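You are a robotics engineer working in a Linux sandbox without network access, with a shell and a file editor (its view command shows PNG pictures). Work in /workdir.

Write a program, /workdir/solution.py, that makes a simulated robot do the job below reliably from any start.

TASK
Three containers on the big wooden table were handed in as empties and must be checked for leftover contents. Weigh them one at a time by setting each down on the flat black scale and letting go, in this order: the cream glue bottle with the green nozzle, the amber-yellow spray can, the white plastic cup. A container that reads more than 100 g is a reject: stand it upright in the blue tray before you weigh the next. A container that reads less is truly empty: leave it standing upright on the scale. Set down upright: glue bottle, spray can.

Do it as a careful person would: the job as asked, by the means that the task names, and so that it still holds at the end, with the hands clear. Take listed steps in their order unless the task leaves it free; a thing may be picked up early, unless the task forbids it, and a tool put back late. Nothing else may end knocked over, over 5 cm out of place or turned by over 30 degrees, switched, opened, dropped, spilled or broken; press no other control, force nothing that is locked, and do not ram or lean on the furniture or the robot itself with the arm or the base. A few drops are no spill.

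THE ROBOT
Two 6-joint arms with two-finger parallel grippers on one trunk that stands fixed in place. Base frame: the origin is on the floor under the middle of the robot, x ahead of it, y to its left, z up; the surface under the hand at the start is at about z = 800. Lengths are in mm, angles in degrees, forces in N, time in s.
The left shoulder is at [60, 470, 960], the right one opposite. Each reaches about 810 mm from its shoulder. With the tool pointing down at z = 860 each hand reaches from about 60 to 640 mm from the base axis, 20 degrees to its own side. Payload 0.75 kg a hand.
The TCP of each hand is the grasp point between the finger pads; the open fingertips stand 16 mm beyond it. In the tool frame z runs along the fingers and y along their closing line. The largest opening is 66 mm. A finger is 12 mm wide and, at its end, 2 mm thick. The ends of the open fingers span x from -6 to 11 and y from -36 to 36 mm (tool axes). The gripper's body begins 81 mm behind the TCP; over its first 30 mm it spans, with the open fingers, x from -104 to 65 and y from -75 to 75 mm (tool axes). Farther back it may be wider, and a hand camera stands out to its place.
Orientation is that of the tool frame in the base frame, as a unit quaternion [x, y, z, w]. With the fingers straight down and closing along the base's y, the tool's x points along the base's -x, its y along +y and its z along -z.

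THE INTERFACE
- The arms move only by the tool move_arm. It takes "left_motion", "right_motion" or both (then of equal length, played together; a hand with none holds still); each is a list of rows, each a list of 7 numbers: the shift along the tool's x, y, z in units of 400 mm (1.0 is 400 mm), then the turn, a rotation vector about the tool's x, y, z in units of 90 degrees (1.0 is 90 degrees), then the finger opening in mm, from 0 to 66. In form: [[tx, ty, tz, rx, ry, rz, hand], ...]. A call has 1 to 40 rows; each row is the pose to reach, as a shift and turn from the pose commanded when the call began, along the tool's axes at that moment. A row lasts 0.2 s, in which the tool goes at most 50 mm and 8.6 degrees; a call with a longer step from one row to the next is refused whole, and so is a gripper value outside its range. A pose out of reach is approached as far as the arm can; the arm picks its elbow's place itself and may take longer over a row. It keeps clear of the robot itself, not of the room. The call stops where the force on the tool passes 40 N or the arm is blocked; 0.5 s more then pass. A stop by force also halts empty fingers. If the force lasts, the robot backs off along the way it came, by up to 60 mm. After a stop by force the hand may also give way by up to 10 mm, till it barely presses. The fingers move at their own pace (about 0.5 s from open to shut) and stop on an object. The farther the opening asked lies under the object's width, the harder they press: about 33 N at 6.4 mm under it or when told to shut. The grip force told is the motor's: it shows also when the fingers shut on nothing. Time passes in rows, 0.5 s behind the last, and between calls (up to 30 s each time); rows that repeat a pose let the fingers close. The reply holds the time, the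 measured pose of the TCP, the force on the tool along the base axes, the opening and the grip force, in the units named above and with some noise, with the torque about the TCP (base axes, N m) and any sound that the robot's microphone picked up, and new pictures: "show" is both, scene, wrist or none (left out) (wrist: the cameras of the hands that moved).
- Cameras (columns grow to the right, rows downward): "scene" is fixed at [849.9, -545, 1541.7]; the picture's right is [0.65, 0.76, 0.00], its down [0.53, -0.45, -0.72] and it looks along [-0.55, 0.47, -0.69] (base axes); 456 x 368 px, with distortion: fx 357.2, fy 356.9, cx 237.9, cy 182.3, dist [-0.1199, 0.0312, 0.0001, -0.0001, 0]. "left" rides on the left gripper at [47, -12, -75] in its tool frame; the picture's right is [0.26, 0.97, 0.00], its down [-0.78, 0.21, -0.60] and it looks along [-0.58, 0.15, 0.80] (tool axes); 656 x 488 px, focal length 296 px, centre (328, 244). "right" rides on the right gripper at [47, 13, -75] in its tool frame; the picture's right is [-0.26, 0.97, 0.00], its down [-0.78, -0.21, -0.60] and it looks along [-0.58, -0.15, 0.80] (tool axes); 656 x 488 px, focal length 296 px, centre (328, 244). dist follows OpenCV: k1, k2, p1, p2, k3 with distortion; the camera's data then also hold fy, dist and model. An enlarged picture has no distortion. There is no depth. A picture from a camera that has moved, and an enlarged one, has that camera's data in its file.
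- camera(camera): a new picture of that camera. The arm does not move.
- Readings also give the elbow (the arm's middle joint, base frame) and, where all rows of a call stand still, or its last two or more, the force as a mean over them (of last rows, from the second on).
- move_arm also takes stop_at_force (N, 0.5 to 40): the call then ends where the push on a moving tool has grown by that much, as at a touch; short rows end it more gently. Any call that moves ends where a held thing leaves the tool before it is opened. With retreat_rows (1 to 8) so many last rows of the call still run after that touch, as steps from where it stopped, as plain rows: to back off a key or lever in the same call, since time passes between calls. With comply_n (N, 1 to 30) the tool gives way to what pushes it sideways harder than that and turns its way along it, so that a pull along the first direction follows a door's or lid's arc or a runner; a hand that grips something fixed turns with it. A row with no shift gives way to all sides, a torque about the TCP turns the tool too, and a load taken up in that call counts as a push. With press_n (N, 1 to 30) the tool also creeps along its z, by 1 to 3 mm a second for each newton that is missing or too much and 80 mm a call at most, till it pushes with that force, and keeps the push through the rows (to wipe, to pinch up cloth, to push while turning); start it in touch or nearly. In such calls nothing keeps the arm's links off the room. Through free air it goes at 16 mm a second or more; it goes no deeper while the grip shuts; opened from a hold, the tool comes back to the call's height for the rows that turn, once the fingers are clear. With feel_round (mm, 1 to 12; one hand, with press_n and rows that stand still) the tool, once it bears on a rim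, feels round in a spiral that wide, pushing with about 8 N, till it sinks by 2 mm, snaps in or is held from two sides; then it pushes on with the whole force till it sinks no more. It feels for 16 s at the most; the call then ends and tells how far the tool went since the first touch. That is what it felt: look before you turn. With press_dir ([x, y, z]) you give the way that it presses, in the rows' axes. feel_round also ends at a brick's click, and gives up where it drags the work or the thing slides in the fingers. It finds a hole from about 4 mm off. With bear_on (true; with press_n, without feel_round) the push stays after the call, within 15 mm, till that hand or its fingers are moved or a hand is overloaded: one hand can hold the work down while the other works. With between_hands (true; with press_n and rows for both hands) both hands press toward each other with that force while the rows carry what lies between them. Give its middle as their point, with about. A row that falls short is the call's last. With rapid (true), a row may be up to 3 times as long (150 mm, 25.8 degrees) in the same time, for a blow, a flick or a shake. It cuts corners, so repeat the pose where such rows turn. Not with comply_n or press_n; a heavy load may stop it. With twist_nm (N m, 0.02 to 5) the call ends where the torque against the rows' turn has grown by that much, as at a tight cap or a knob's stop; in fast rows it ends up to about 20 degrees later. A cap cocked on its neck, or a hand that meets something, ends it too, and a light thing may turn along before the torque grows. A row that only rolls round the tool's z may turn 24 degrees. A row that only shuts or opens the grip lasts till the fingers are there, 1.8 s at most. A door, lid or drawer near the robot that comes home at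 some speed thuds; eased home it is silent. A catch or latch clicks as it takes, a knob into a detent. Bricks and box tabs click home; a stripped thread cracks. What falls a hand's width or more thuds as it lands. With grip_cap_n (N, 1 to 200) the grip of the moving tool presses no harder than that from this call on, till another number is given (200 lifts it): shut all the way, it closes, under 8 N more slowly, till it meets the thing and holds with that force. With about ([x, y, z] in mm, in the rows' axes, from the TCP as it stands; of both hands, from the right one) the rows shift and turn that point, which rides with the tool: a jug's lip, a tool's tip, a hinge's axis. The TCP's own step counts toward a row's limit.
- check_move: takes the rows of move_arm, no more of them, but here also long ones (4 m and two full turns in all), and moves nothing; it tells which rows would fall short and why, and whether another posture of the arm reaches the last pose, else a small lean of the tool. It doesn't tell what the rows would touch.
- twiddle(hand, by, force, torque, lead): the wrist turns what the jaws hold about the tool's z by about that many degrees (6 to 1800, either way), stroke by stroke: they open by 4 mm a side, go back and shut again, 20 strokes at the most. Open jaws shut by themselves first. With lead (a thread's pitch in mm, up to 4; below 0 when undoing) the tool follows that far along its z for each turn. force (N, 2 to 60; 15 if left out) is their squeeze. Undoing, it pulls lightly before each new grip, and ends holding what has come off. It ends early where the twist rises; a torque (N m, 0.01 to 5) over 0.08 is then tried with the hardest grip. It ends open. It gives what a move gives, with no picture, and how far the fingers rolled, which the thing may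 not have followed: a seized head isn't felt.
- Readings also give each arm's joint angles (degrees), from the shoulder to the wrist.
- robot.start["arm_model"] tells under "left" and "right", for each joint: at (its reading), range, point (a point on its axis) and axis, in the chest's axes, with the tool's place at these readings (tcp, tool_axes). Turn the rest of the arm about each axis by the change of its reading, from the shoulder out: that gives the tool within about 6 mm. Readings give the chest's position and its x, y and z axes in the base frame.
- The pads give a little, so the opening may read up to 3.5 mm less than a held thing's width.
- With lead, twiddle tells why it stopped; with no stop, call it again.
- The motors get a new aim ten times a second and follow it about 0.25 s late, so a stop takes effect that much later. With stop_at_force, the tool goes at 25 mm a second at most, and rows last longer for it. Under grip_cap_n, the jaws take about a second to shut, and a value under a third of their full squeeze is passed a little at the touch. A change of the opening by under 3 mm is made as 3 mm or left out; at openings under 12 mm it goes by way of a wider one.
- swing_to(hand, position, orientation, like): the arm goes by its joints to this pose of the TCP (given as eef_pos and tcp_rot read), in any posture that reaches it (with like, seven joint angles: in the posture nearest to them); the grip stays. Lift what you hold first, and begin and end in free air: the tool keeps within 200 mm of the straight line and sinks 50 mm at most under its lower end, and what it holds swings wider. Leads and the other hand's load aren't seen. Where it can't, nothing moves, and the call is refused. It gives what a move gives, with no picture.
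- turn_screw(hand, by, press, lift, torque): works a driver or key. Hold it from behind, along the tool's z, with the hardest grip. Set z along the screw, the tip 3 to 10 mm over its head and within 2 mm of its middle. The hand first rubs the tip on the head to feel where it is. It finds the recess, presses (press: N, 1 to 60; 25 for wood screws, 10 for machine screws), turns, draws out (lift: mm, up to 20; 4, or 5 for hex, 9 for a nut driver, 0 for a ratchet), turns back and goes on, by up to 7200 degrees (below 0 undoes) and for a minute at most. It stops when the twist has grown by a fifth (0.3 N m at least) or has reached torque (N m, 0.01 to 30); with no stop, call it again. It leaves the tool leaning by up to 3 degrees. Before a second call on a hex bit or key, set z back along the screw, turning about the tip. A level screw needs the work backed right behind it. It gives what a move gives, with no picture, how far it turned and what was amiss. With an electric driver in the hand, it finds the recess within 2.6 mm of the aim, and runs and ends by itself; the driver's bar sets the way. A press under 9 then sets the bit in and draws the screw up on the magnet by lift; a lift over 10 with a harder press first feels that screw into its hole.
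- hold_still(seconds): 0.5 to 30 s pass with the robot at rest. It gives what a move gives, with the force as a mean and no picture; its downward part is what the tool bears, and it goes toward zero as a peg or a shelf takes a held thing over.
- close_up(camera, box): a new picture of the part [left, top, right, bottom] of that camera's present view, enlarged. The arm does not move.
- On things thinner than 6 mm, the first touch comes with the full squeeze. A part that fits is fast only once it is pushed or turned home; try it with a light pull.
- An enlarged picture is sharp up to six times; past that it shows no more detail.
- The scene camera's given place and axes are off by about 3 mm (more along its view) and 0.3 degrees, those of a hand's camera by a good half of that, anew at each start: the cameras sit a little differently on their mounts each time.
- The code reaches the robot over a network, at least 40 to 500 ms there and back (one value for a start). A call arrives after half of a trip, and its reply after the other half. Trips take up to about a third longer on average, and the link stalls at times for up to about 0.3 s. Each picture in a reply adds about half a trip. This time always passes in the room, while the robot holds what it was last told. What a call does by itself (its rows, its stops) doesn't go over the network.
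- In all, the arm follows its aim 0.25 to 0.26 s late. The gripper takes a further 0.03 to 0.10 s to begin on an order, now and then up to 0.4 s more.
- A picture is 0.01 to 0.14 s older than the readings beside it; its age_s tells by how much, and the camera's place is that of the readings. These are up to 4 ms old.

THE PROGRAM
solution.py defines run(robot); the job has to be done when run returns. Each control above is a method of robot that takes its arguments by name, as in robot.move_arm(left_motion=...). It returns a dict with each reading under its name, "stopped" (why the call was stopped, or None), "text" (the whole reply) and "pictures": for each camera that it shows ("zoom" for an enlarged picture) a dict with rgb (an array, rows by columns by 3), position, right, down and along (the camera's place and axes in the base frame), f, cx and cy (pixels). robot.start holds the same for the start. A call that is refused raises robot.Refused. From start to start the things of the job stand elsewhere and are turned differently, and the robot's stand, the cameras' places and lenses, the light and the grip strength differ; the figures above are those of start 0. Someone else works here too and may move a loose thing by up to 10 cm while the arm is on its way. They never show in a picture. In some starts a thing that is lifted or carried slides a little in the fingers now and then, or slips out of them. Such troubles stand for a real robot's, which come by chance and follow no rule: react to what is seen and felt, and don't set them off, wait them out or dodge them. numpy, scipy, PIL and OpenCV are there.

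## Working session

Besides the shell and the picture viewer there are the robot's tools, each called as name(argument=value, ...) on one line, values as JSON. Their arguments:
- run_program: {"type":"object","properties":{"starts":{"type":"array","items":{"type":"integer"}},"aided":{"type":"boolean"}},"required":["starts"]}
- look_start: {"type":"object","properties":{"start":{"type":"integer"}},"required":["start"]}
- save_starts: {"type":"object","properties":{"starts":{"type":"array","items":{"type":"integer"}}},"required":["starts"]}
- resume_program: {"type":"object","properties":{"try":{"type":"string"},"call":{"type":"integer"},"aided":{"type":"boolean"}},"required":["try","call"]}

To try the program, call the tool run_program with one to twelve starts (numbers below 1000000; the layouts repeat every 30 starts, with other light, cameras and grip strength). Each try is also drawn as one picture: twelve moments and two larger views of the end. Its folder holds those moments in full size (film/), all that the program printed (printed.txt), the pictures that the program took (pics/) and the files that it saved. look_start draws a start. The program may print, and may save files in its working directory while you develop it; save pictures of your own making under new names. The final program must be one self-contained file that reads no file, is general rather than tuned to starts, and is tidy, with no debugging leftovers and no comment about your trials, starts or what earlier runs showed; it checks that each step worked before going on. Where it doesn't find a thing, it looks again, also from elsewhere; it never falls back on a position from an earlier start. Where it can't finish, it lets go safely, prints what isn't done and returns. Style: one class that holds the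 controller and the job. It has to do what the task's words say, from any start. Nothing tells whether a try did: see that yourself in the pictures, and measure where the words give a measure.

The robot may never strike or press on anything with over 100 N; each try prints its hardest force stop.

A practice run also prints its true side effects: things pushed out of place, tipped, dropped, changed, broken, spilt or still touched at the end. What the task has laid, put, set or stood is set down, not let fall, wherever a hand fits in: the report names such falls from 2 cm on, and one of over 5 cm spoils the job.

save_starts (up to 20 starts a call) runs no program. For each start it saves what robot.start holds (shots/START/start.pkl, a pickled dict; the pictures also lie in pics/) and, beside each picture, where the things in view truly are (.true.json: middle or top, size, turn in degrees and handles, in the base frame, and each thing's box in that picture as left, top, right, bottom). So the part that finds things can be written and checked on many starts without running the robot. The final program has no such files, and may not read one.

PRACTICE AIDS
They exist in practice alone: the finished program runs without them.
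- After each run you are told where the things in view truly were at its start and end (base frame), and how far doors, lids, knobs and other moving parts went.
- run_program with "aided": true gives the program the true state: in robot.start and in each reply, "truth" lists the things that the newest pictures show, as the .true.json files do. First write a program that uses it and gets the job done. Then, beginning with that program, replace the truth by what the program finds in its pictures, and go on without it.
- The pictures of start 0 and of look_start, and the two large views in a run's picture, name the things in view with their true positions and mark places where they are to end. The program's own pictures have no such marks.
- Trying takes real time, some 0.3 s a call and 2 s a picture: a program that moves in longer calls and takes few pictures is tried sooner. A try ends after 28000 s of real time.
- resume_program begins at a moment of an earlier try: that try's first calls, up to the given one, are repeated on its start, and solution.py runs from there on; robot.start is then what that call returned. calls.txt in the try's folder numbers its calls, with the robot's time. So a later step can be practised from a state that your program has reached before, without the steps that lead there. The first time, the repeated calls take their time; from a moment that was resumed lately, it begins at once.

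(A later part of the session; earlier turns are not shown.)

```bash
cd /workdir && cat mk.sh && wc dev/p0.py dev/p1.py dev/p2.py dev/e4.py && cat dev/e4.py && cat dev/p0.py
```

```text
cd /workdir; cat dev/p0.py dev/p1.py dev/p2.py dev/e4.py > solution.py; python -c "import solution"
  304  2366 16713 dev/p0.py
  543  3475 30284 dev/p1.py
  129   730  6659 dev/p2.py
   15    29   850 dev/e4.py
  991  6600 54506 total

    def trace(self,tag,*a):
        np.set_printoptions(precision=1,suppress=True,linewidth=200)
        if tag=='hand': self.hand=a[0]
        h=getattr(self,'hand','left'); n=self.now
        f=open('log.txt','a')
        if tag=='sight':
            print(f"{n['clock']:.0f} sight",*a,Rotation.from_matrix(self.skew[h]).as_rotvec(degrees=True),np.array(n[h+'_joint angles'])[4:].round(),file=f)
        elif tag in('read','slide','search','hand','stands','note'): print(f"{n['clock']:.0f}",tag,*a,file=f)
        else: print(f"{n['clock']:.0f}",tag,*a,np.array(n[h+'_eef_pos']),np.array(n[h+'_ft_force']),n[h+'_gripper_width'],n[h+'_finger_force'],np.array(n[h+'_joint angles'])[4:].round(),file=f)
        f.close()
        if tag=='trouble': self.robot.camera(camera=h); self.robot.camera(camera='scene')

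def run(robot):
    Job(robot).work()
"""Weigh three containers on the scale and stand the rejects in the blue tray."""

import cv2
import numpy as np
from scipy.sparse import coo_matrix
from scipy.sparse.csgraph import dijkstra
from scipy.spatial.transform import Rotation

UP = np.array([0.0, 0.0, 1.0])
TABLE = 800.0
SHOULDER = {"left": np.array([60.0, 470.0, 960.0]), "right": np.array([60.0, -470.0, 960.0])}
ZONE = ((220.0, 680.0), (-620.0, 520.0))
ORDER = ("bottle", "can", "cup")
LIMIT = 100
ATTEMPTS = 6


def unit(vectors):
    return vectors / (np.linalg.norm(vectors, axis=-1, keepdims=True) + 1e-9)


def turned(vector):
    return Rotation.from_rotvec(vector).as_matrix()


def side(heights, radii, weight):
    """Both flanks of a round thing, as rows of height, radius, bearing, kind and weight."""
    return [(z, r, b, 0, weight) for z, r in np.broadcast(heights, radii) for b in (90, -90)]


def arc(height, radius, first, last, way, weight):
    """A level ring between two bearings from the camera; its colour ends upward (1) or downward (-1)."""
    return [(height, radius, s * b, way, weight) for b in range(first, last + 1, 8) for s in (1, -1)]


def dome(height, radius, weight):
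    return [(height, radius, s * b, 2, weight) for b in range(25, 86, 10) for s in (1, -1)]


# The outline of each thing, in parts of one colour. A round thing leans about its "mark" height.
ROUND = {
    "bottle": dict(mark=168.0, parts={
        "green": side(range(162, 175, 3), 16.0, 1.0) + side((188, 193, 198, 203), (4.7, 4.2, 3.7, 3.2), 0.6)
        + arc(160, 16.0, 4, 60, -1, 0.8) + arc(175, 16.0, 112, 136, 1, 0.3)}),
    "can": dict(mark=130.0, parts={
        "amber": side(range(113, 144, 4), 32.6, 1.0) + side(range(8, 110, 8), 32.6, 0.5)
        + arc(145, 32.6, 4, 68, 1, 1.5) + arc(3, 32.6, 4, 60, -1, 0.4),
        "grey": dome(146, 32.0, 1.0)}),
    "cup": dict(mark=80.0, parts={
        "white": side(range(12, 80, 11), np.linspace(36.3, 41.0, 7), 1.0) + arc(80, 41.2, 108, 176, 1, 0.7)
        + arc(0, 35.0, 4, 60, -1, 0.4),
        "ridge": arc(80, 40.4, 4, 84, -1, 1.0) + arc(80, 40.4, 100, 176, -1, 1.0)}),
}
BOXES = {"scale": dict(size=(220.0, 170.0, 18.0), turns=45, step=16.0, parts=["black"]),
         "tray": dict(size=(240.0, 340.0, 50.0), turns=90, step=16.0, parts=["blue"]),
         "display": dict(size=(24.0, 60.0, 1.0), turns=45, step=4.0, parts=["lit"])}
DISPLAY_AT = (-86.0, 0.0, 18.0)

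# Where containers are stood: the middle and half size of the scale's pan and of the tray's floor.
BEDS = {"scale": dict(at=(18.0, 0.0, 18.0), half=(73.0, 70.0)), "tray": dict(at=(0.0, 0.0, 4.0), half=(117.0, 167.0))}

# The display's signs as pen strokes, in hundredths of the type size.
STROKES = {
    "0": (28, 64, 16, 59, 11, 44, 11, 25, 16, 10, 28, 5, 39, 10, 44, 25, 44, 44, 39, 59, 28, 64),
    "1": (11, 53, 30, 64, 30, 5, 11, 5, 48, 5),
    "2": (10, 51, 15, 60, 28, 64, 40, 60, 44, 49, 38, 38, 14, 17, 9, 5, 48, 5),
    "3": (10, 52, 16, 61, 28, 64, 40, 60, 43, 50, 38, 39, 25, 35, 39, 32, 45, 20, 40, 8, 28, 4, 15, 7, 9, 17),
    "4": (39, 4, 39, 64, 35, 64, 7, 20, 51, 19),
    "5": (45, 63, 14, 63, 12, 34, 20, 38, 31, 40, 42, 35, 46, 22, 41, 9, 28, 4, 16, 7, 10, 16),
    "6": (44, 56, 38, 62, 29, 64, 17, 59, 11, 44, 11, 25, 16, 10, 29, 4, 41, 9, 45, 22, 41, 35, 30, 39, 12, 30),
    "7": (8, 63, 46, 63, 34, 42, 26, 22, 24, 4),
    "8": (28, 36, 16, 40, 12, 50, 17, 61, 28, 64, 39, 61, 44, 50, 39, 40, 15, 32, 10, 19, 16, 7, 28, 4, 40, 7, 45, 19,
          41, 32, 28, 36),
    "9": (11, 13, 17, 7, 26, 4, 38, 10, 44, 25, 44, 44, 39, 59, 26, 64, 14, 60, 10, 47, 14, 34, 25, 30, 43, 39),
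    "g": (13, -9, 19, -14, 30, -16, 43, -12, 47, 2, 47, 48, 46, 35, 39, 46, 28, 48, 16, 43, 11, 27, 16, 11, 28, 6,
          39, 9, 46, 20)}
LEGIBLE = 0.83

FINGER_EDGES = [((6.5, 32.7, 16.0), (0.5, 32.7, 16.0), (0, -1, 0.3)),
                ((-2.5, 33.0, 13.0), (-14.1, 36.2, -20.0), (-1, 0, 0)),
                ((10.0, 33.0, 12.0), (16.7, 45.9, -20.0), (1, 0, 0))]
FINGER_HULL = np.array([(9.5, 32, 17), (-2.5, 32, 17), (9.5, 36, 17), (-26, 38, -50), (25, 58, -50), (20, 36, -50)])

# Points on the hand, in tool axes: fingers, body and wrist.
HAND = np.array(
    [(x, s * y, z) for z, xs, ys in ((16, (-6, 11), (36,)), (-10, (-11, 16), (33, 45)), (-35, (-20, 22), (35, 56)),
                                     (-60, (-28, 30), (38, 68))) for x in xs for y in ys for s in (1, -1)]
    + [(x, y, z) for z in (-81, -111) for x in (-104, -60, -20, 22, 65) for y in (-75, -50, -25, 0, 25, 50, 75)]
    + [(x, y, z) for z in (-145, -180, -215) for x in (-45, 45) for y in (-40, 0, 40)], float)
OPEN = 66.0
SNUG = 64.6
UPPER_ARM, FOREARM, WRIST = 306.0, 300.0, 200.0
EASY_STRETCH = 490.0
EASY_BEND = 15.0
EASY_RANGE = 630.0
FULL_RANGE = 688.0
HIGH = 1080.0
LIFT = 30.0
PARK = (250.0, 310.0, 1130.0)
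LOOKOUTS = [((270.0, 330.0, 1150.0), -25, 25), ((240.0, 170.0, 1180.0), -20, 15), ((300.0, 420.0, 1150.0), -10, 15)]

# Least match quality to count a thing as found on the table, and as seen from close by.
FOUND = {"bottle": 0.5, "can": 0.3, "cup": 0.45, "scale": 0.35, "tray": 0.45}
SEEN = {"bottle": 0.55, "can": 0.45, "cup": 0.6}

# How each container is held.
#   height, beyond, aside: the TCP's place from its foot; slope: the lean of the wall that is pinched
#   tilts: the tool's least, best and most tilt; halts: how far off the hand stops for a look on its way in
#   dip: how much flatter than its fingers the hand goes in and out; play: the sideways miss that does no harm
#   width: the openings that show a good grip; hangs: the least at which it may still hang in the fingers
#   slack: how far it may slide before it is gripped anew; release: the opening to let go; bulk: radii and heights
GRASP = {
    "bottle": dict(height=166.0, beyond=3.0, aside=0.0, slope=0.0, tilts=(35, 43, 60), halts=(130, 80, 45),
                   dip=0.0, play=2.0, width=(24, 36), hangs=4.0, slack=5.0, release=OPEN,
                   bulk=((31, 150), (20, 205))),
    "can": dict(height=118.0, beyond=0.0, aside=0.0, slope=0.0, tilts=(37, 42, 60), halts=(165, 115, 75, 50),
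                dip=0.85, play=0.6, width=(56, SNUG), hangs=56.0, slack=10.0, release=OPEN,
                bulk=((33, 165), (20, 192))),
    "cup": dict(height=66.0, beyond=6.0, aside=39.5, slope=4.0, tilts=(20, 25, 45), halts=(150, 95, 55),
                dip=0.0, play=2.5, width=(1.5, 11), hangs=1.5, slack=7.0, release=26.0,
                bulk=((43, 80),)),
}


class Job:
    """Finds, carries and weighs the containers. A step that fails raises RuntimeError and is done anew."""

    def __init__(self, robot):
        self.robot = robot
        self.now = robot.start
        self.rng = np.random.default_rng(0)
        self.wood = {name: self.wood_colour(pic) for name, pic in robot.start["pictures"].items()}
        self.at = {}
        self.hold = None
        self.aim = {hand: self.pose(hand)[1] for hand in SHOULDER}
        self.opening = {hand: OPEN for hand in SHOULDER}
        self.skew = {hand: np.eye(3) for hand in SHOULDER}
        self.shift = {hand: np.zeros(3) for hand in SHOULDER}
        self.mount = {hand: np.zeros(3) for hand in SHOULDER}
        self.backdrop = {hand: np.zeros(robot.start["pictures"][hand]["rgb"].shape[:2]) for hand in SHOULDER}
        for hand in SHOULDER:
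            self.tag(robot.start["pictures"][hand], hand)

    # ------------------------------------------------------------------ pictures

    @staticmethod
    def project(pic, points):
        """Pixel columns and rows of points in the base frame."""
        d = points - pic["position"]
        depth = np.maximum(d @ pic["along"], 1.0)
        x, y = d @ pic["right"] / depth, d @ pic["down"] / depth
        if pic.get("dist") is not None:
            r2 = np.minimum(x * x + y * y, 2.0)
            bend = 1 + pic["dist"][0] * r2 + pic["dist"][1] * r2 * r2
            x, y = x * bend, y * bend
        return pic["cx"] - 0.5 + pic["f"] * x, pic["cy"] - 0.5 + pic.get("fy", pic["f"]) * y

    def sample(self, pic, image, points):
        """The image's values at points given as rows by columns by 3; NaN outside of it."""
        u, v = self.project(pic, points)
        return cv2.remap(image, u.astype(np.float32), v.astype(np.float32), cv2.INTER_LINEAR,
                         borderMode=cv2.BORDER_CONSTANT, borderValue=(np.nan,) * 3)

    def wood_colour(self, pic):
        """The table's colour in this camera, to which all other colours are related."""
        x, y = np.meshgrid(np.arange(300, 700, 8.0), np.arange(-500, 400, 8.0))
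        rgb = self.sample(pic, pic["rgb"].astype(np.float32), np.dstack([x, y, np.full_like(x, TABLE)]))
        rgb = rgb[np.isfinite(rgb).all(axis=2)]
        rgb = rgb[rgb[:, 1] > 0.6 * np.percentile(rgb[:, 1], 90)]
        warmth = (rgb[:, 0] + 6) / (rgb[:, 2] + 6)
        return np.median(rgb[warmth > 0.9 * np.percentile(warmth, 75)], axis=0)

    def colour_map(self, pic, colour, pixel=1.0):
        """How much each pixel looks like this colour, 1 at the most; pixel is its size in mm."""
        def ramp(value, low, high):
            return np.clip((value - low) / (high - low), 0, 1)

        rgb = cv2.GaussianBlur(pic["rgb"].astype(np.float32), (0, 0), 0.7)
        log = np.log((rgb + 6) / (self.wood[pic["camera"]] + 6)).astype(np.float32)
        red, yellow, light = log[..., 0] - log[..., 1], log[..., 1] - log[..., 2], log[..., 1]
        cool = -(red + yellow)
        blue = ramp(cool, 0.45, 0.7) * ramp(-yellow, 0.2, 0.35)
        if colour == "green":
            out = ramp(-red, 0.12, 0.45) * ramp(yellow, -0.25, -0.1)
        elif colour == "amber":
            out = ramp(yellow, 0.1, 0.5) * ramp(red, -0.05, 0.05) * ramp(light, -1.7, -1.2) - 0.7 * blue
        elif colour == "blue":
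            out = blue
        elif colour == "white":
            out = ramp(cool, 0.02, 0.2) * ramp(light, -1.0, -0.6) * (1 - blue)
        elif colour == "grey":
            out = ramp(cool, 0.02, 0.2) * ramp(light, -1.3, -0.9) * (1 - blue)
        elif colour == "ridge":
            size = 2 * int(max(2, 2.5 / pixel)) + 1
            lift = cv2.morphologyEx(light, cv2.MORPH_TOPHAT, cv2.getStructuringElement(cv2.MORPH_ELLIPSE, (size, size)))
            out = ramp(lift, 0.015, 0.06 if pixel > 1.5 else 0.12) * ramp(light, -0.7, -0.4) * ramp(cool, 0.0, 0.1)
        elif colour == "black":
            out = np.maximum(ramp(-light, 0.5, 1.1), 0.7 * ramp(cool, 0.1, 0.25)) * (1 - blue)
        else:
            size = 2 * int(3.0 / pixel) + 1
            out = ramp(cv2.morphologyEx(light, cv2.MORPH_CLOSE, np.ones((size, size))), -1.5, 0.4)
        if "fingers" in pic:
            out[pic["fingers"]] = np.nan
        return out

    @staticmethod
    def box_outline(size, poses, eye):
        """Points on a box's outline, the outward way at each, their weights and the room inside them."""
        run = np.linspace(-0.42, 0.42, 10)
        local = np.array([[(s, t), (t, s)][k] for k in (0, 1) for s in (0.5, -0.5) for t in run])
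        turn = np.exp(1j * poses[:, 3:4])
        at, out = local * size[:2] @ [1, 1j] * turn, np.trunc(2 * local) @ [1, 1j] * turn
        at, out = (np.dstack([c.real, c.imag, np.zeros(c.shape)]) for c in (at, out))
        points = poses[:, None, :3] + at
        points[..., 2] += np.where(((eye - points) * out).sum(axis=2) > 0, 1.0, size[2])
        return points, out, np.ones(len(local)), np.full(len(local), min(size[:2]) / 2)

    @staticmethod
    def round_outline(rows, mark, poses, eye):
        """The same for a round thing. A pose is the foot's x, y, z, a turn, and the lean along x and y."""
        z, radius, bearing, kind, weight = np.array(rows, float).T
        bearing = np.radians(bearing)
        to_eye = eye - poses[:, :3]
        far = np.maximum(np.hypot(to_eye[:, :1], to_eye[:, 1:2]), radius + 1)
        angle = np.arctan2(to_eye[:, 1:2], to_eye[:, :1]) + bearing - np.sin(bearing) * np.arcsin(radius / far)
        out = np.dstack([np.cos(angle), np.sin(angle), np.zeros(angle.shape)])
        if kind[0] == 2:
            ray = unit(to_eye - z[0] * UP)[:, None]
            across = unit(np.cross(UP, ray))
            out = across * np.sin(bearing)[:, None] + np.cross(ray, across) * np.cos(bearing)[:, None]
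        local = out * radius[:, None] + (z - mark)[:, None] * UP
        lean = poses[:, None, 4:6]
        points = poses[:, None, :3] + mark * UP + np.dstack([
            local[..., :2] + local[..., 2:] * lean, local[..., 2] - (local[..., :2] * lean).sum(axis=2)])
        across = unit(np.cross(np.cross(UP, out), points - eye))
        across *= (np.sign(across[..., 2]) * kind)[..., None]
        return points, np.where(np.abs(kind)[:, None] == 1, across, out), weight, radius

    def contrast(self, pic, image, outline, reach):
        """For each outline: how far the colour lies inside it and not outside, and the weight in view."""
        points, out, weight, room = outline
        total, seen = 0, 0
        for step in (reach, reach / 3):
            inside = self.sample(pic, image, points - out * np.minimum(step, room)[:, None])
            gain = inside - self.sample(pic, image, points + out * step)
            total = total + np.nan_to_num(gain) @ weight / 2
            seen = seen + np.isfinite(gain) @ weight / 2
        return np.array([total, seen, np.full(len(points), weight.sum())])

    def match(self, pic, images, name, poses, reach):
        """Contrast, weight in view and whole weight of a thing's outline at each pose."""
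        if name in BOXES:
            outline = self.box_outline(BOXES[name]["size"], poses, pic["position"])
            return sum(self.contrast(pic, image, outline, reach) for image in images.values())
        total = 0
        for colour, rows in ROUND[name]["parts"].items():
            points, out, weight, room = self.round_outline(rows, ROUND[name]["mark"], poses, pic["position"])
            image, step = images[colour], reach
            if colour == "ridge":
                pixel = np.linalg.norm(pic["position"] - poses[0, :3] - ROUND[name]["mark"] * UP) / pic["f"]
                size = 2 * int(0.35 * reach / pixel) + 1
                image = cv2.GaussianBlur(cv2.dilate(image, np.ones((size, size))), (size, size), 0)
                room, step = 0 * room, 3 * max(reach, 3.0)
            total = total + self.contrast(pic, image, (points, out, weight, room), step)
        return total

    def climb(self, score, start, spread, coarse, fine):
        """Cross-entropy search for the best score near start, on an ever finer scale."""
        mean, cov = np.array(start, float), np.diag(np.square(spread))
        for reach in np.geomspace(coarse, fine, 12):
            tries = self.rng.multivariate_normal(mean, cov, 240, method="eigh")
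            best = tries[np.argsort(-score(tries, reach))[:24]]
            cov = 0.8 * (best - mean).T @ (best - mean) / len(best) + 0.2 * cov
            mean = best.mean(axis=0)
        return mean

    def fit(self, pic, name, centre, span, rise=0.0, lean=0.0):
        """Pose and quality of the best match whose foot lies within span (x, y) and rise of centre."""
        model = ROUND.get(name) or BOXES[name]
        pixel = np.linalg.norm(pic["position"] - centre - model.get("mark", 0) * UP) / pic["f"]
        images = {colour: self.colour_map(pic, colour, pixel) for colour in model["parts"]}
        step = model.get("step", 7.0 if max(span) > 50 else 4.0)
        turns = np.radians(np.arange(-model["turns"], model["turns"], 7.5)) if name in BOXES else [0.0]

        def line(middle, half):
            return middle + step * np.arange(-(half // step), half // step + 1)

        def score(poses, reach):
            return self.match(pic, images, name, poses, reach)[0]

        grid = np.stack(np.meshgrid(line(centre[0], span[0]), line(centre[1], span[1]), line(centre[2], rise),
                                    turns, [0.0], [0.0]), axis=-1).reshape(-1, 6)
        scores = np.concatenate([score(part, 1.3 * step) for part in np.array_split(grid, 1 + len(grid) // 4000)])
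        spread = [step / 2, step / 2, step / 2 * (rise > 0), 0.07 * (name in BOXES), lean, lean]
        fine = max(2.5 * pixel, model.get("step", 4.0) / 4)
        found = []
        for _ in range(4):
            seed = grid[np.argmax(scores)]
            scores[np.linalg.norm(grid[:, :3] - seed[:3], axis=1) < 3 * step] = -np.inf
            pose = self.climb(score, seed, spread, 1.3 * step, fine)
            total, seen, whole = self.match(pic, images, name, pose[None], 2 * fine)[:, 0]
            found.append((total / max(seen, 0.6 * whole), pose))
        quality, pose = max(found, key=lambda item: item[0])
        return pose, quality
```

```bash
cd /workdir && cat dev/p1.py
```

```text
    # ------------------------------------------------------------------ looking

    def take(self, camera):
        return self.tag(self.robot.camera(camera=camera)["pictures"][camera], camera)

    def tag(self, pic, camera):
        """Names a picture's camera; a hand's picture gets the corrected place and its fingers masked."""
        pic = dict(pic, camera=camera)
        if camera == "scene":
            return pic
        tcp, axes = self.pose(camera)
        width = self.width(camera)
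        if width > OPEN - 0.5 and pic["rgb"].shape == self.backdrop[camera].shape + (3,):
            self.find_fingers(pic, tcp, axes)
        pic["position"] = pic["position"] + axes @ self.mount[camera]
        mask = np.zeros(pic["rgb"].shape[:2], np.uint8)
        for sign in (1, -1):
            corners = (FINGER_HULL + [0, (width - OPEN) / 2, 0]) * [1, sign, 1]
            pixels = np.column_stack(self.project(pic, tcp + corners @ axes.T))
            cv2.fillConvexPoly(mask, cv2.convexHull(pixels.round().astype(np.int32)), 1)
        pic["fingers"] = mask > 0
        skew = axes @ self.skew[camera] @ axes.T
        pic["position"] = tcp + skew @ (pic["position"] - tcp)
        for key in ("right", "down", "along"):
            pic[key] = skew @ pic[key]
        return pic

    def find_fingers(self, pic, tcp, axes):
        """Corrects the hand camera's place on its mount by where the open fingertips show."""
        hand = pic["camera"]
        light = cv2.GaussianBlur(pic["rgb"][..., 1].astype(np.float32), (0, 0), 0.7) / self.wood[hand][1]
        self.backdrop[hand] = np.maximum(self.backdrop[hand], light)
        dark = (1 - np.clip(self.backdrop[hand], 0.25, 1.0)).astype(np.float32)
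        run = np.linspace(0, 1, 8)[:, None]
        local = np.vstack([(a + run * np.subtract(b, a)) * [1, s, 1] for a, b, _ in FINGER_EDGES for s in (1, -1)])
        out = np.vstack([np.tile(unit(np.multiply(o, [1, s, 1])), (8, 1)) for _, _, o in FINGER_EDGES for s in (1, -1)])

        def score(shifts, reach):
            points = tcp + (local - shifts[:, None]) @ axes.T
            outline = points, out @ axes.T, np.ones(len(local)), np.full(len(local), 3.0)
            return self.contrast(pic, dark, outline, reach)[0] - 0.01 * np.square(shifts).sum(axis=1)

        self.mount[hand] = self.climb(score, np.zeros(3), np.full(3, 1.5), 3.0, 0.9)

    def zoom(self, pic, point, half):
        """An enlarged picture of what lies within half mm of a point; None if that is out of view."""
        u, v = self.project(pic, point)
        height, width = pic["rgb"].shape[:2]
        if not (0 < u < width and 0 < v < height):
            return None
        size = max(half * pic["f"] / ((point - pic["position"]) @ pic["along"]), height / 12)
        box = np.clip([u - size, v - size, u + size, v + size], 0, [width, height] * 2)
        reply = self.robot.close_up(camera=pic["camera"], box=[int(b) for b in box])
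        return self.tag(reply["pictures"]["zoom"], pic["camera"])

    def floor_under(self, point):
        """Height of what a thing stands on at this place."""
        for box, bed in BEDS.items():
            if box in self.at and self.inset(box, point) > 0:
                return TABLE + bed["at"][2]
        return TABLE

    def on_box(self, box, local):
        """Points given in a box's own axes, in the base frame."""
        return self.at[box][:3] + local @ turned(self.at[box][3] * UP).T

    def inset(self, name, points):
        """How far points lie inside a box's footprint."""
        pose, (length, width, _) = self.at[name], BOXES[name]["size"]
        local = (points[..., :2] - pose[:2]) @ [1, 1j] * np.exp(-1j * pose[3])
        return np.minimum(length / 2 - np.abs(local.real), width / 2 - np.abs(local.imag))

    def search(self, pic, name):
        """Looks for a thing round its last place, or all over the table if it has none. True if found."""
        centre, span = np.array([*np.mean(ZONE, axis=1), TABLE]), np.ptp(ZONE, axis=1) / 2
        if name in self.at:
            centre, span = self.at[name][:3], (120, 120)
        by_hand = pic["camera"] != "scene"
        pose, quality = self.fit(pic, name, centre, span, rise=18 * (by_hand and name in ROUND))
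        self.trace("search", pic["camera"], name, round(quality, 2), pose[:4])
        if quality < FOUND[name]:
            return False
        height = TABLE if name in BOXES else self.floor_under(pose)
        if not by_hand and abs(height - pose[2]) > 5:
            pose = self.fit(pic, name, np.array([*pose[:2], height]), (35, 35))[0]
        self.at[name] = np.array([*pose[:2], height, pose[3]])
        return True

    def survey(self, names):
        """Brings the places of these things up to date from the scene camera; returns those it missed."""
        pic = self.take("scene")
        return [name for name in names if not self.search(pic, name)]

    def locate(self, names):
        """Finds things, with the hands' cameras where the scene camera fails and their place is unknown."""
        missing = [name for name in self.survey(names) if name not in self.at]
        for place, turn, tilt in LOOKOUTS:
            for hand, sign in (("left", 1), ("right", -1)):
                if missing:
                    self.travel(hand, np.multiply(place, [1, sign, 1]), self.frame(np.radians(turn * sign), tilt))
                    pic = self.take(hand)
                    missing = [name for name in self.survey(missing) if not self.search(pic, name)]
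        return missing

    # ------------------------------------------------------------------ moving

    def pose(self, hand):
        return np.array(self.now[hand + "_eef_pos"]), Rotation.from_quat(self.now[hand + "_tcp_rot"]).as_matrix()

    def width(self, hand):
        return self.now[hand + "_gripper_width"]

    @staticmethod
    def frame(heading, tilt):
        """Tool axes with the fingers closing level and tilted up from straight down along heading."""
        return Rotation.from_euler("yz", [np.pi - np.radians(tilt), heading]).as_matrix()

    @staticmethod
    def heading(hand, points):
        return np.arctan2(points[..., 1] - SHOULDER[hand][1], points[..., 0] - SHOULDER[hand][0])

    def move(self, hand, path, pace=40.0, hold=0, **options):
        """Goes through (position, axes) poses as they are read, pace mm a row; returns why it stopped."""
        poses = [self.pose(hand)]
        for position, axes in path:
            start, begun = poses[-1]
            turn = Rotation.from_matrix(begun.T @ axes).as_rotvec()
            count = int(np.ceil(max(np.linalg.norm(position - start) / pace, np.linalg.norm(turn) / 0.12, 1)))
            poses += [(start + (position - start) * k / count, begun @ turned(turn * k / count))
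                      for k in range(1, count + 1)]
        poses += poses[-1:] * hold
        for first in range(0, len(poses) - 1, 40):
            start, begun = poses[first]
            turns = [Rotation.from_matrix(begun.T @ axes).as_rotvec() for _, axes in poses[first + 1:first + 41]]
            rows = [[*(self.aim[hand].T @ (position - start) / 400), *(turn / (np.pi / 2)), self.opening[hand]]
                    for (position, _), turn in zip(poses[first + 1:], turns)]
            self.now = self.robot.move_arm(**{hand + "_motion": np.array(rows).tolist()}, **options)
            self.aim[hand] = self.aim[hand] @ turned(turns[-1])
            ended = self.now["stopped"] or "out of reach" in self.now["text"]
            if ended or Rotation.from_matrix(self.aim[hand].T @ self.pose(hand)[1]).magnitude() > 0.07:
                self.aim[hand] = self.pose(hand)[1]
            if ended:
                break
        return self.now["stopped"]

    def follow(self, hand, path, pace, within):
        """Goes along a path, makes up for what the soft joints fall short by, and checks the arrival."""
        for _ in range(5):
            stopped = self.move(hand, path, pace)
            if stopped:
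                raise RuntimeError(stopped)
            misses = [np.linalg.norm(self.pose(hand)[0] - position) for position, _ in path]
            if misses[-1] < within:
                return
            path = path[np.argmin(misses):] if misses[-1] > 50 else path[-1:]
        if misses[-1] > 2 * within + 4:
            raise RuntimeError(f"the {hand} hand fell short by {misses[-1]:.0f} mm")

    def grip(self, hand, opening):
        """Opens or shuts the fingers and waits until they have come to rest."""
        self.opening[hand] = opening
        for _ in range(5):
            width = self.width(hand)
            self.move(hand, [self.pose(hand)], hold=2)
            if abs(width - self.width(hand)) < 0.5:
                break

    def travel(self, hand, position, axes):
        """Takes an empty hand to a pose by way of a height above everything."""
        start, begun = self.pose(hand)
        path = [(np.array([*start[:2], max(start[2], HIGH + 15)]), begun)]
        goal = np.array([*position[:2], max(position[2], HIGH + 15)])
        swing = np.array([self.heading(hand, start), self.heading(hand, goal)])
        radius = np.linalg.norm(np.array([start, goal])[:, :2] - SHOULDER[hand][:2], axis=1)
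        turn = Rotation.from_matrix(begun.T @ axes).as_rotvec()
        count = 1 + int(abs(swing[1] - swing[0]) / 0.35)
        for share in np.arange(1, count + 1) / count:
            angle, far = swing @ [1 - share, share], radius @ [1 - share, share]
            height = path[0][0][2] * (1 - share) + goal[2] * share
            path.append((np.array([*(SHOULDER[hand][:2] + far * np.array([np.cos(angle), np.sin(angle)])), height]),
                         begun @ turned(turn * share)))
        self.follow(hand, path + [(position, axes)], 45.0, 30.0)

    def park(self, hand):
        """Takes an empty hand up and out of the way."""
        place = np.multiply(PARK, [1, 1 if hand == "left" else -1, 1])
        for _ in range(3):
            try:
                if np.linalg.norm(self.pose(hand)[0] - place) > 40:
                    self.travel(hand, place, self.frame(self.heading(hand, place), 25))
                return
            except RuntimeError as trouble:
                print(f"{hand} hand: {trouble}")
        raise RuntimeError(f"the {hand} hand can't be taken out of the way")

    # ------------------------------------------------------------------ room

    def clearance(self, points, but=()):
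        """Distance of points from the nearest known thing."""
        best = np.full(points.shape[:-1], 200.0)
        for name, pose in self.at.items():
            if name in but:
                continue
            if name in BOXES:
                inset = self.inset(name, points)
                solids = [(np.abs(inset - 3) - 3 if name == "tray" else -inset, BOXES[name]["size"][2])]
            else:
                far = np.linalg.norm(points[..., :2] - pose[:2], axis=-1)
                solids = [(far - radius, height) for radius, height in GRASP[name]["bulk"]]
            for aside, height in solids:
                above = points[..., 2] - pose[2] - height
                best = np.minimum(best, np.where((aside > 0) & (above > 0), np.hypot(aside, above),
                                                 np.maximum(aside, above)))
        return best

    def hand_room(self, tcps, headings, tilt, but=()):
        """Clearance of a hand at each of these places and headings."""
        local = HAND @ self.frame(0.0, tilt).T
        flat = local[:, :2] @ [1, 1j] * np.exp(1j * np.asarray(headings))[..., None]
        points = tcps[..., None, :] + np.stack([flat.real, flat.imag, np.broadcast_to(local[:, 2], flat.shape)], -1)
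        return self.clearance(points, but).min(axis=-1)

    @staticmethod
    def posture(hold, feet):
        """The wrist's distance from the shoulder, and its bend in degrees, with the held thing's foot here."""
        shoulder, tilt = SHOULDER[hold["hand"]], np.radians(hold["tilt"])
        far = np.linalg.norm(feet[..., :2] - shoulder[:2], axis=-1) - WRIST * np.sin(tilt)
        high = feet[..., 2] + GRASP[hold["name"]]["height"] + WRIST * np.cos(tilt) - shoulder[2]
        stretch = np.hypot(far, high)
        fold = np.arccos(np.clip((FOREARM ** 2 + stretch ** 2 - UPPER_ARM ** 2) / (2 * FOREARM * stretch), -1, 1))
        return stretch, 90 + np.degrees(np.arctan2(high, far) - fold - tilt)

    def bearing(self, hold, feet):
        """The way the hand points over these places: from its shoulder, but swerving from a straight wrist."""
        bend = self.posture(hold, feet * [1, 1, 0] + TABLE * UP)[1]
        least = np.radians(2 * np.clip(EASY_BEND - 3 - bend, 0, 10))
        way = np.sign(hold["swerve"] or SHOULDER[hold["hand"]][1])
        return self.heading(hold["hand"], feet) + way * np.maximum(abs(hold["swerve"]), least)

    @staticmethod
    def grasp_point(hold, foot, axes):
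        """The TCP's place for holding, with these tool axes, a thing whose foot is here."""
        grasp = GRASP[hold["name"]]
        aside = unit(axes[:, 1] * [1, 1, 0])
        return (foot + grasp["height"] * UP + grasp["beyond"] * np.cross(aside, UP)
                + hold["wall"] * grasp["aside"] * aside)

    def choose_hold(self, name, goal):
        """The hand and tilt that keep the arm and wrist off straight, and the swerve and side with most room."""
        foot, (least, best, most) = self.at[name][:3], GRASP[name]["tilts"]
        places = np.array([foot, goal])

        def strain(hold):
            stretch = np.maximum(self.posture(hold, places + LIFT * UP)[0].max() - EASY_STRETCH, 0)
            straight = np.maximum(EASY_BEND - self.posture(hold, places)[1], 0)
            return stretch ** 2 / 40 + straight ** 2 @ [0.3, 0.08] + 0.2 * abs(hold["tilt"] - best)

        def merit(hold):
            heading = self.heading(hold["hand"], foot) + hold["swerve"]
            axes = self.frame(heading, hold["tilt"])
            way = self.grasp_point(hold, foot, axes) - np.arange(0, 131, 26.0)[:, None] * axes[:, 2]
            room = self.hand_room(way, heading, hold["tilt"], (name, "scale")).min()
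            return min(room, 30) - 20 * abs(hold["swerve"]) + 0.01 * room

        arm = min((dict(name=name, hand=hand, tilt=tilt) for hand in SHOULDER for tilt in range(least, most + 1)),
                  key=strain)
        return max((dict(arm, swerve=swerve, wall=wall)
                    for swerve in np.radians([0, 10, -10, 20, -20, 35, -35]) for wall in (1, -1)), key=merit)

    def room_at(self, hold, feet):
        """Clearance of the held thing and of the hand from the other containers, at each of these places."""
        name = hold["name"]
        headings = self.bearing(hold, feet)
        offset = self.grasp_point(hold, np.zeros(3), self.frame(0.0, hold["tilt"]))
        flat = offset[:2] @ [1, 1j] * np.exp(1j * headings)
        tcps = feet + np.column_stack([flat.real, flat.imag, np.full(len(feet), offset[2])])
        return np.minimum(self.hand_room(tcps, headings, hold["tilt"], (name, "scale")),
< truncated lines 279-284 >
... = np.stack(np.meshgrid(*(np.linspace(15 - h, h - 15, 41) for h in half), [0]), axis=-1).reshape(-1, 3)
        feet = self.on_box(box, local + BEDS[box]["at"])
        margin = (half - np.abs(local[:, :2])).min(axis=1) - GRASP[hold["name"]]["bulk"][0][0]
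        room = self.room_at(hold, feet)
        arms = SHOULDER if box == "scale" else [hold["hand"]]
        far = np.max([np.linalg.norm(feet[:, :2] - SHOULDER[arm][:2], axis=1) for arm in arms], axis=0)
        score = (np.minimum(margin, 50) + 3 * np.minimum(margin, 15) + 10 * np.minimum(margin, 3)
                 + np.minimum(room, 50) / 2 + 8 * np.minimum(room, 10)
                 - 2 * np.maximum(far - EASY_RANGE, 0) - 3 * np.maximum(far - EASY_RANGE - 25, 0))
        return feet[np.argmax(score - 3 * self.heading(hold["hand"], feet))]

    def cruise(self, places):
        """These places at the height where a carried foot clears the scale and, nearer to it, the tray's rim."""
        low, high = BOXES["scale"]["size"][2], BOXES["tray"]["size"][2]
        heights = TABLE + LIFT + np.clip(high + (self.inset("tray", places) + 65) / 2, low, high)
        return np.column_stack([places[:, :2], heights])

    def route(self, hold, start, goal):
        """A low way for the held thing's foot that keeps it and the hand clear, or None."""
        low, high = np.minimum(start[:2], goal[:2]) - 135, np.maximum(start[:2], goal[:2]) + [15, 135]
        x, y = np.meshgrid(np.arange(max(low[0], ZONE[0][0] + 20), high[0], 10.0),
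                           np.arange(low[1], high[1], 10.0), indexing="ij")
        feet = self.cruise(np.column_stack([x.ravel(), y.ravel()]))
        room = self.room_at(hold, feet)
        far = np.linalg.norm(feet[:, :2] - SHOULDER[hold["hand"]][:2], axis=1)
        cost = 1 + np.square(np.maximum(45 - room, 0) / 10) + np.maximum(280 - far, 0)
        index = np.arange(len(feet)).reshape(x.shape)
        edges = []
        for i, j in ((1, 0), (0, 1), (1, 1), (1, -1), (2, 1), (1, 2), (2, -1), (1, -2)):
            a = index[:x.shape[0] - i, max(-j, 0):x.shape[1] - max(j, 0)].ravel()
            b = a + i * x.shape[1] + j
            edges.append((np.hypot(i, j) * (cost[a] + cost[b]), a, b))
        length, a, b = map(np.concatenate, zip(*edges))
        first, last = (np.linalg.norm(feet[:, :2] - p[:2], axis=1).argmin() for p in (start, goal))
        before = dijkstra(coo_matrix((length, (a, b)), (len(feet),) * 2).tocsr(), False, first, True)[1]
        cells = [last]
        while cells[-1] != first:
            cells.append(before[cells[-1]])
        if room[cells].min() < min(12, room[first], room[last]):
            return None
        way = self.cruise(np.vstack([start, feet[cells[-2:0:-1]], goal]))
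        way[1:-1] = (way[:-2] + way[1:-1] + way[2:]) / 3
        return self.ease(hold["hand"], way)

    @staticmethod
    def ease(hand, way):
        """The way in steps of a row each; they are short far out, where the shoulder barely bears the load."""
        far = np.linalg.norm(way[1:, :2] - SHOULDER[hand][:2], axis=1)
        pace = np.interp(far, (EASY_RANGE - 30, EASY_RANGE + 20), (16, 5))
        rows = np.append(0, np.cumsum(np.linalg.norm(np.diff(way, axis=0), axis=1) / pace))
        return np.column_stack([np.interp(np.linspace(0, rows[-1], int(rows[-1]) + 2), rows, c) for c in way.T])

    # ------------------------------------------------------------------ handling

    def sight(self, hand, name, expected, span, rise, strict=1.0):
        """A thing's mark and upright in the tool's true axes, from the hand's camera; None if it isn't there."""
        pose, quality = self.fit(self.take(hand), name, expected, (span, span), rise=rise,
                                 lean=0.0 if name == "bottle" else 0.04)
        tcp, axes = self.pose(hand)
        self.q = round(quality, 2)
        if quality < strict * SEEN[name] or np.any(np.abs(pose[:3] - expected) > np.add([span, span, rise], 14)):
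            return None
        true = axes @ self.skew[hand]
        return dict(tcp=tcp, axes=axes, mark=true.T @ (pose[:3] + ROUND[name]["mark"] * UP - tcp),
                    up=None if name == "bottle" else true.T @ unit(np.array([*pose[4:6], 1.0])))

    def reckon(self, hand, name, sights, guess):
        """From several sights of a standing thing: the hand's true skew, and the foot's place as read."""
        last = sights[-1]
        rows = [np.hstack([np.zeros((3, 3)), np.eye(3)]) / 0.06]
        values = [Rotation.from_matrix(self.skew[hand].T @ guess).as_rotvec() / 0.06]
        for sight in sights:
            true = sight["axes"] @ self.skew[hand]
            doubt = np.linalg.norm(sight["tcp"] - last["tcp"]) * 0.006 + np.linalg.norm(sight["mark"]) * 0.002
            weight = np.diag(1 / (np.array([1.2, 0.5, 2.0]) + doubt * np.array([2, 1, 3]))) @ true.T
            rows.append(weight @ np.hstack([np.eye(3), true @ np.cross(np.eye(3), sight["mark"])]))
            values.append(weight @ (sight["tcp"] + true @ sight["mark"]))
            if sight["up"] is not None:
                weight = np.diag([1 / 0.06, 1 / 0.015, 1 / 0.06]) @ true.T
                rows.append(weight @ np.hstack([np.zeros((3, 3)), true @ np.cross(np.eye(3), sight["up"])]))
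                values.append(weight @ (true @ sight["up"] - UP))
        answer = np.linalg.lstsq(np.vstack(rows), np.concatenate(values), rcond=None)[0]
        self.skew[hand] = self.skew[hand] @ turned(answer[3:])
        return last["tcp"] + last["axes"] @ self.skew[hand] @ last["mark"] - ROUND[name]["mark"] * UP

    def grasp_pose(self, hold, foot):
        """The TCP's place and its axes, as read, to grip a thing; the fingers roll until they close level."""
        hand = hold["hand"]
        axes = self.frame(self.heading(hand, foot) + hold["swerve"], hold["tilt"])
        true = axes @ self.skew[hand]
        slant = true[2, 1] + hold["wall"] * np.radians(GRASP[hold["name"]]["slope"])
        axes = axes @ turned(np.clip(slant / true[2, 0], -0.15, 0.15) * UP)
        return self.grasp_point(hold, foot, axes @ self.skew[hand]), axes

    def halt(self, hand, tcp, axes, back, dip=0.0):
        """The pose this far back along the fingers, less dip times that in height; the wrist keeps off the shoulder."""
        ahead = unit((tcp - SHOULDER[hand]) * [1, 1, 0])
        position = tcp - back * (axes @ self.skew[hand][:, 2] + dip * UP)
        short = 55 - (position - WRIST * axes[:, 2] - SHOULDER[hand]) @ ahead
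        return position + np.clip(short, 0, 0.4 * back) * ahead, axes

    def close_in(self, hold):
        """Brings the open fingers up to a thing under the hand's camera; returns its foot as read."""
        hand, name = hold["hand"], hold["name"]
        grasp = GRASP[name]
        self.skew[hand] = guess = turned(0.6 * Rotation.from_matrix(self.skew[hand]).as_rotvec())
        foot = self.at[name][:3] - self.offset(hand, self.at[name])
        self.opening[hand] = OPEN
        self.travel(hand, *self.halt(hand, *self.grasp_pose(hold, foot), grasp["halts"][0]))
        sights, halts, nudges = [], list(grasp["halts"][1:]), 0
        while True:
            sights.append(self.sight(hand, name, foot, *((14, 14) if sights else (42, 36))))
            if sights[-1] is not None:
                foot = self.reckon(hand, name, sights, guess)
            if sights[-1] is None or Rotation.from_matrix(self.skew[hand]).magnitude() > 0.2:
                self.skew[hand] = guess
                del self.at[name]
                raise RuntimeError("it is not where it was")
            tcp, axes = self.grasp_pose(hold, foot)
            across = self.pose(hand)[1] @ self.skew[hand][:, 1]
            miss = (tcp - self.pose(hand)[0]) @ across
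            self.trace("sight", hand, name, axes.T @ (tcp - self.pose(hand)[0]), round(miss, 1), foot, self.q)
            if halts:
                back = halts.pop(0)
                self.follow(hand, [self.halt(hand, tcp, axes, back, 0 if halts else grasp["dip"])], 20.0,
                            20.0 if halts else 8.0)
            elif abs(miss) > grasp["play"] and nudges < 6:
                nudges += 1
                self.move(hand, [(self.pose(hand)[0] + miss * across, self.pose(hand)[1])])
            else:
                return foot

    def pick(self, hold):
        """Grips a thing and records how it sits in the fingers. Where it fills them, they try from a new side."""
        hand, name = hold["hand"], hold["name"]
        least, most = GRASP[name]["width"]
        for twist in np.radians([0, 15, 23, 8]) * np.sign(hold["swerve"] or SHOULDER[hand][1]):
            trial = dict(hold, swerve=hold["swerve"] + twist)
            foot = self.close_in(trial)
            self.follow(hand, [(self.grasp_pose(trial, foot)[0], self.pose(hand)[1])], 8.0, 4.0)
            self.trace("in", hold["tilt"], round(np.degrees(trial["swerve"])), self.grasp_pose(trial, foot)[0] - self.pose(hand)[0])
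            self.grip(hand, 0.0)
            self.trace("grip")
            if self.width(hand) <= SNUG:
                break
            self.let_go(hand, name)
        if not least <= self.width(hand) <= most:
            raise RuntimeError("the grip missed")
        shift = turned(-self.heading(hand, foot) * UP) @ (self.at[name][:3] - foot)
        if np.linalg.norm(shift[:2]) > 28:
            shift[:2] = self.shift[hand][:2]
        self.shift[hand] = shift
        self.at[name][:3] = foot + self.offset(hand, foot)
        tcp, axes = self.pose(hand)
        self.hold = dict(hold, foot=axes.T @ (foot - tcp), axes=turned(-np.arctan2(axes[1, 2], axes[0, 2]) * UP) @ axes,
                         mark=(axes @ self.skew[hand]).T @ (foot + ROUND[name]["mark"] * UP - tcp))

    def offset(self, hand, point):
        """How far the TCP truly lies from where it is read, as last seen at a grasp."""
        return turned(self.heading(hand, point) * UP) @ self.shift[hand]

    def carry_pose(self, foot):
        """The pose, as read, that puts the held thing's foot here."""
        foot = foot - self.offset(self.hold["hand"], foot)
        axes = turned(self.bearing(self.hold, foot) * UP) @ self.hold["axes"]
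        return foot - axes @ self.hold["foot"], axes

    def held_foot(self):
        """Where the held thing's foot is now."""
        tcp, axes = self.pose(self.hold["hand"])
        foot = tcp + axes @ self.hold["foot"]
        return foot + self.offset(self.hold["hand"], foot)

    def lift(self, height):
        """Raises the held thing straight up until its foot is at this height."""
        hand = self.hold["hand"]
        axes = self.pose(hand)[1]
        for _ in range(4):
            short = height - self.held_foot()[2]
            if short < 4:
                break
            self.follow(hand, [(self.pose(hand)[0] + (short + 2) * UP, axes)], 12.0, np.inf)

    def slide(self):
        """How far the held thing has sunk in the fingers, as the hand's camera sees it."""
        hand, name, mark = self.hold["hand"], self.hold["name"], self.hold["mark"]
        tcp, axes = self.pose(hand)
        true = axes @ self.skew[hand]
        sight = self.sight(hand, name, tcp + true @ mark - (ROUND[name]["mark"] + 18) * UP, 5, 28, strict=0.75)
        self.trace("slide", name, self.q, sight and true @ (sight["mark"] - mark))
        self.now = self.robot.hold_still(seconds=0.5)
        if self.width(hand) < GRASP[name]["width"][0]:
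            raise RuntimeError("it slipped from the fingers")
        return 0.0 if sight is None else max((true @ (mark - sight["mark"]))[2], 0.0)

    def carry(self, box):
        """Takes the held thing, just high enough, to a free spot on the pan or in the tray; returns the spot."""
        hand, name = self.hold["hand"], self.hold["name"]
        self.survey([box] + [other for other in ORDER if other != name])
        for _ in range(3):
            goal, start, bed = self.spot(self.hold, box), self.held_foot(), self.at[box]
            way = self.route(self.hold, start, goal)
            if way is None:
                way = np.array([[*place[:2], TABLE + 235] for place in (start, goal)])
            self.lift(way[0, 2])
            self.trace("lifted", self.held_foot() - way[0])
            if self.slide() > GRASP[name]["slack"]:
                raise RuntimeError("it slid in the fingers")
            self.follow(hand, [self.carry_pose(foot) for foot in way[1:]], 25.0, 30.0)
            self.trace("carried", self.held_foot() - goal)
            self.survey([box])
            if np.linalg.norm(self.at[box][:2] - bed[:2]) < 20:
                self.at[box] = bed
                break
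        self.follow(hand, [self.carry_pose(goal + (12 + self.slide()) * UP)], 12.0, 4.0)
        return goal

    def touch_down(self):
        """Lets the held thing sink under a light push until it gets no farther."""
        hand, name = self.hold["hand"], self.hold["name"]
        for push in (4, 5, 5, 6, 6, 6, 6, 6):
            if self.width(hand) < GRASP[name]["hangs"]:
                break
            height = self.pose(hand)[0][2]
            self.move(hand, [self.pose(hand)], hold=9, press_n=push, press_dir=list(-self.aim[hand][2]))
            if push > 4 and height - self.pose(hand)[0][2] < 1.0:
                break

    def let_go(self, hand, name):
        """Opens the fingers and backs the hand off along them; out of the cup it rises first."""
        self.grip(hand, GRASP[name]["release"])
        tcp, axes = self.pose(hand)
        first = UP if name == "cup" else -axes @ self.skew[hand][:, 2] - GRASP[name]["dip"] * UP
        path = [(tcp + first * far, axes) for far in (5, 10, 20, 30, 40, 50, 65)]
        self.move(hand, path + [self.halt(hand, tcp, axes, GRASP[name]["halts"][0])], 25.0)

    def set_down(self, goal):
        """Lowers the held thing until it stands, lets go, and looks whether it stands there."""
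        hand, name = self.hold["hand"], self.hold["name"]
        self.touch_down()
        self.trace("down", self.held_foot() - goal)
        self.let_go(hand, name)
        self.at[name][:3] = goal
        if self.sight(hand, name, goal - self.offset(hand, goal), 22, 18, strict=0.8) is None:
            raise RuntimeError("it doesn't stand where it was put")
        self.hold = None
        self.trace("stands", self.q)

    def recover(self, hand, name):
        """After a mishap: stands what is still held back where it last stood, and frees the hand."""
        if self.hold:
            self.grip(hand, 0.0)
        if self.hold and self.width(hand) >= GRASP[name]["hangs"]:
            home, foot = self.at[name][:3], self.held_foot()
            way = self.route(self.hold, foot, home) if np.linalg.norm((foot - home)[:2]) > 15 else None
            if way is not None:
                self.move(hand, [self.carry_pose(place + 15 * UP) for place in way], 12.0)
            self.touch_down()
        self.hold = None
        self.let_go(hand, name)
```

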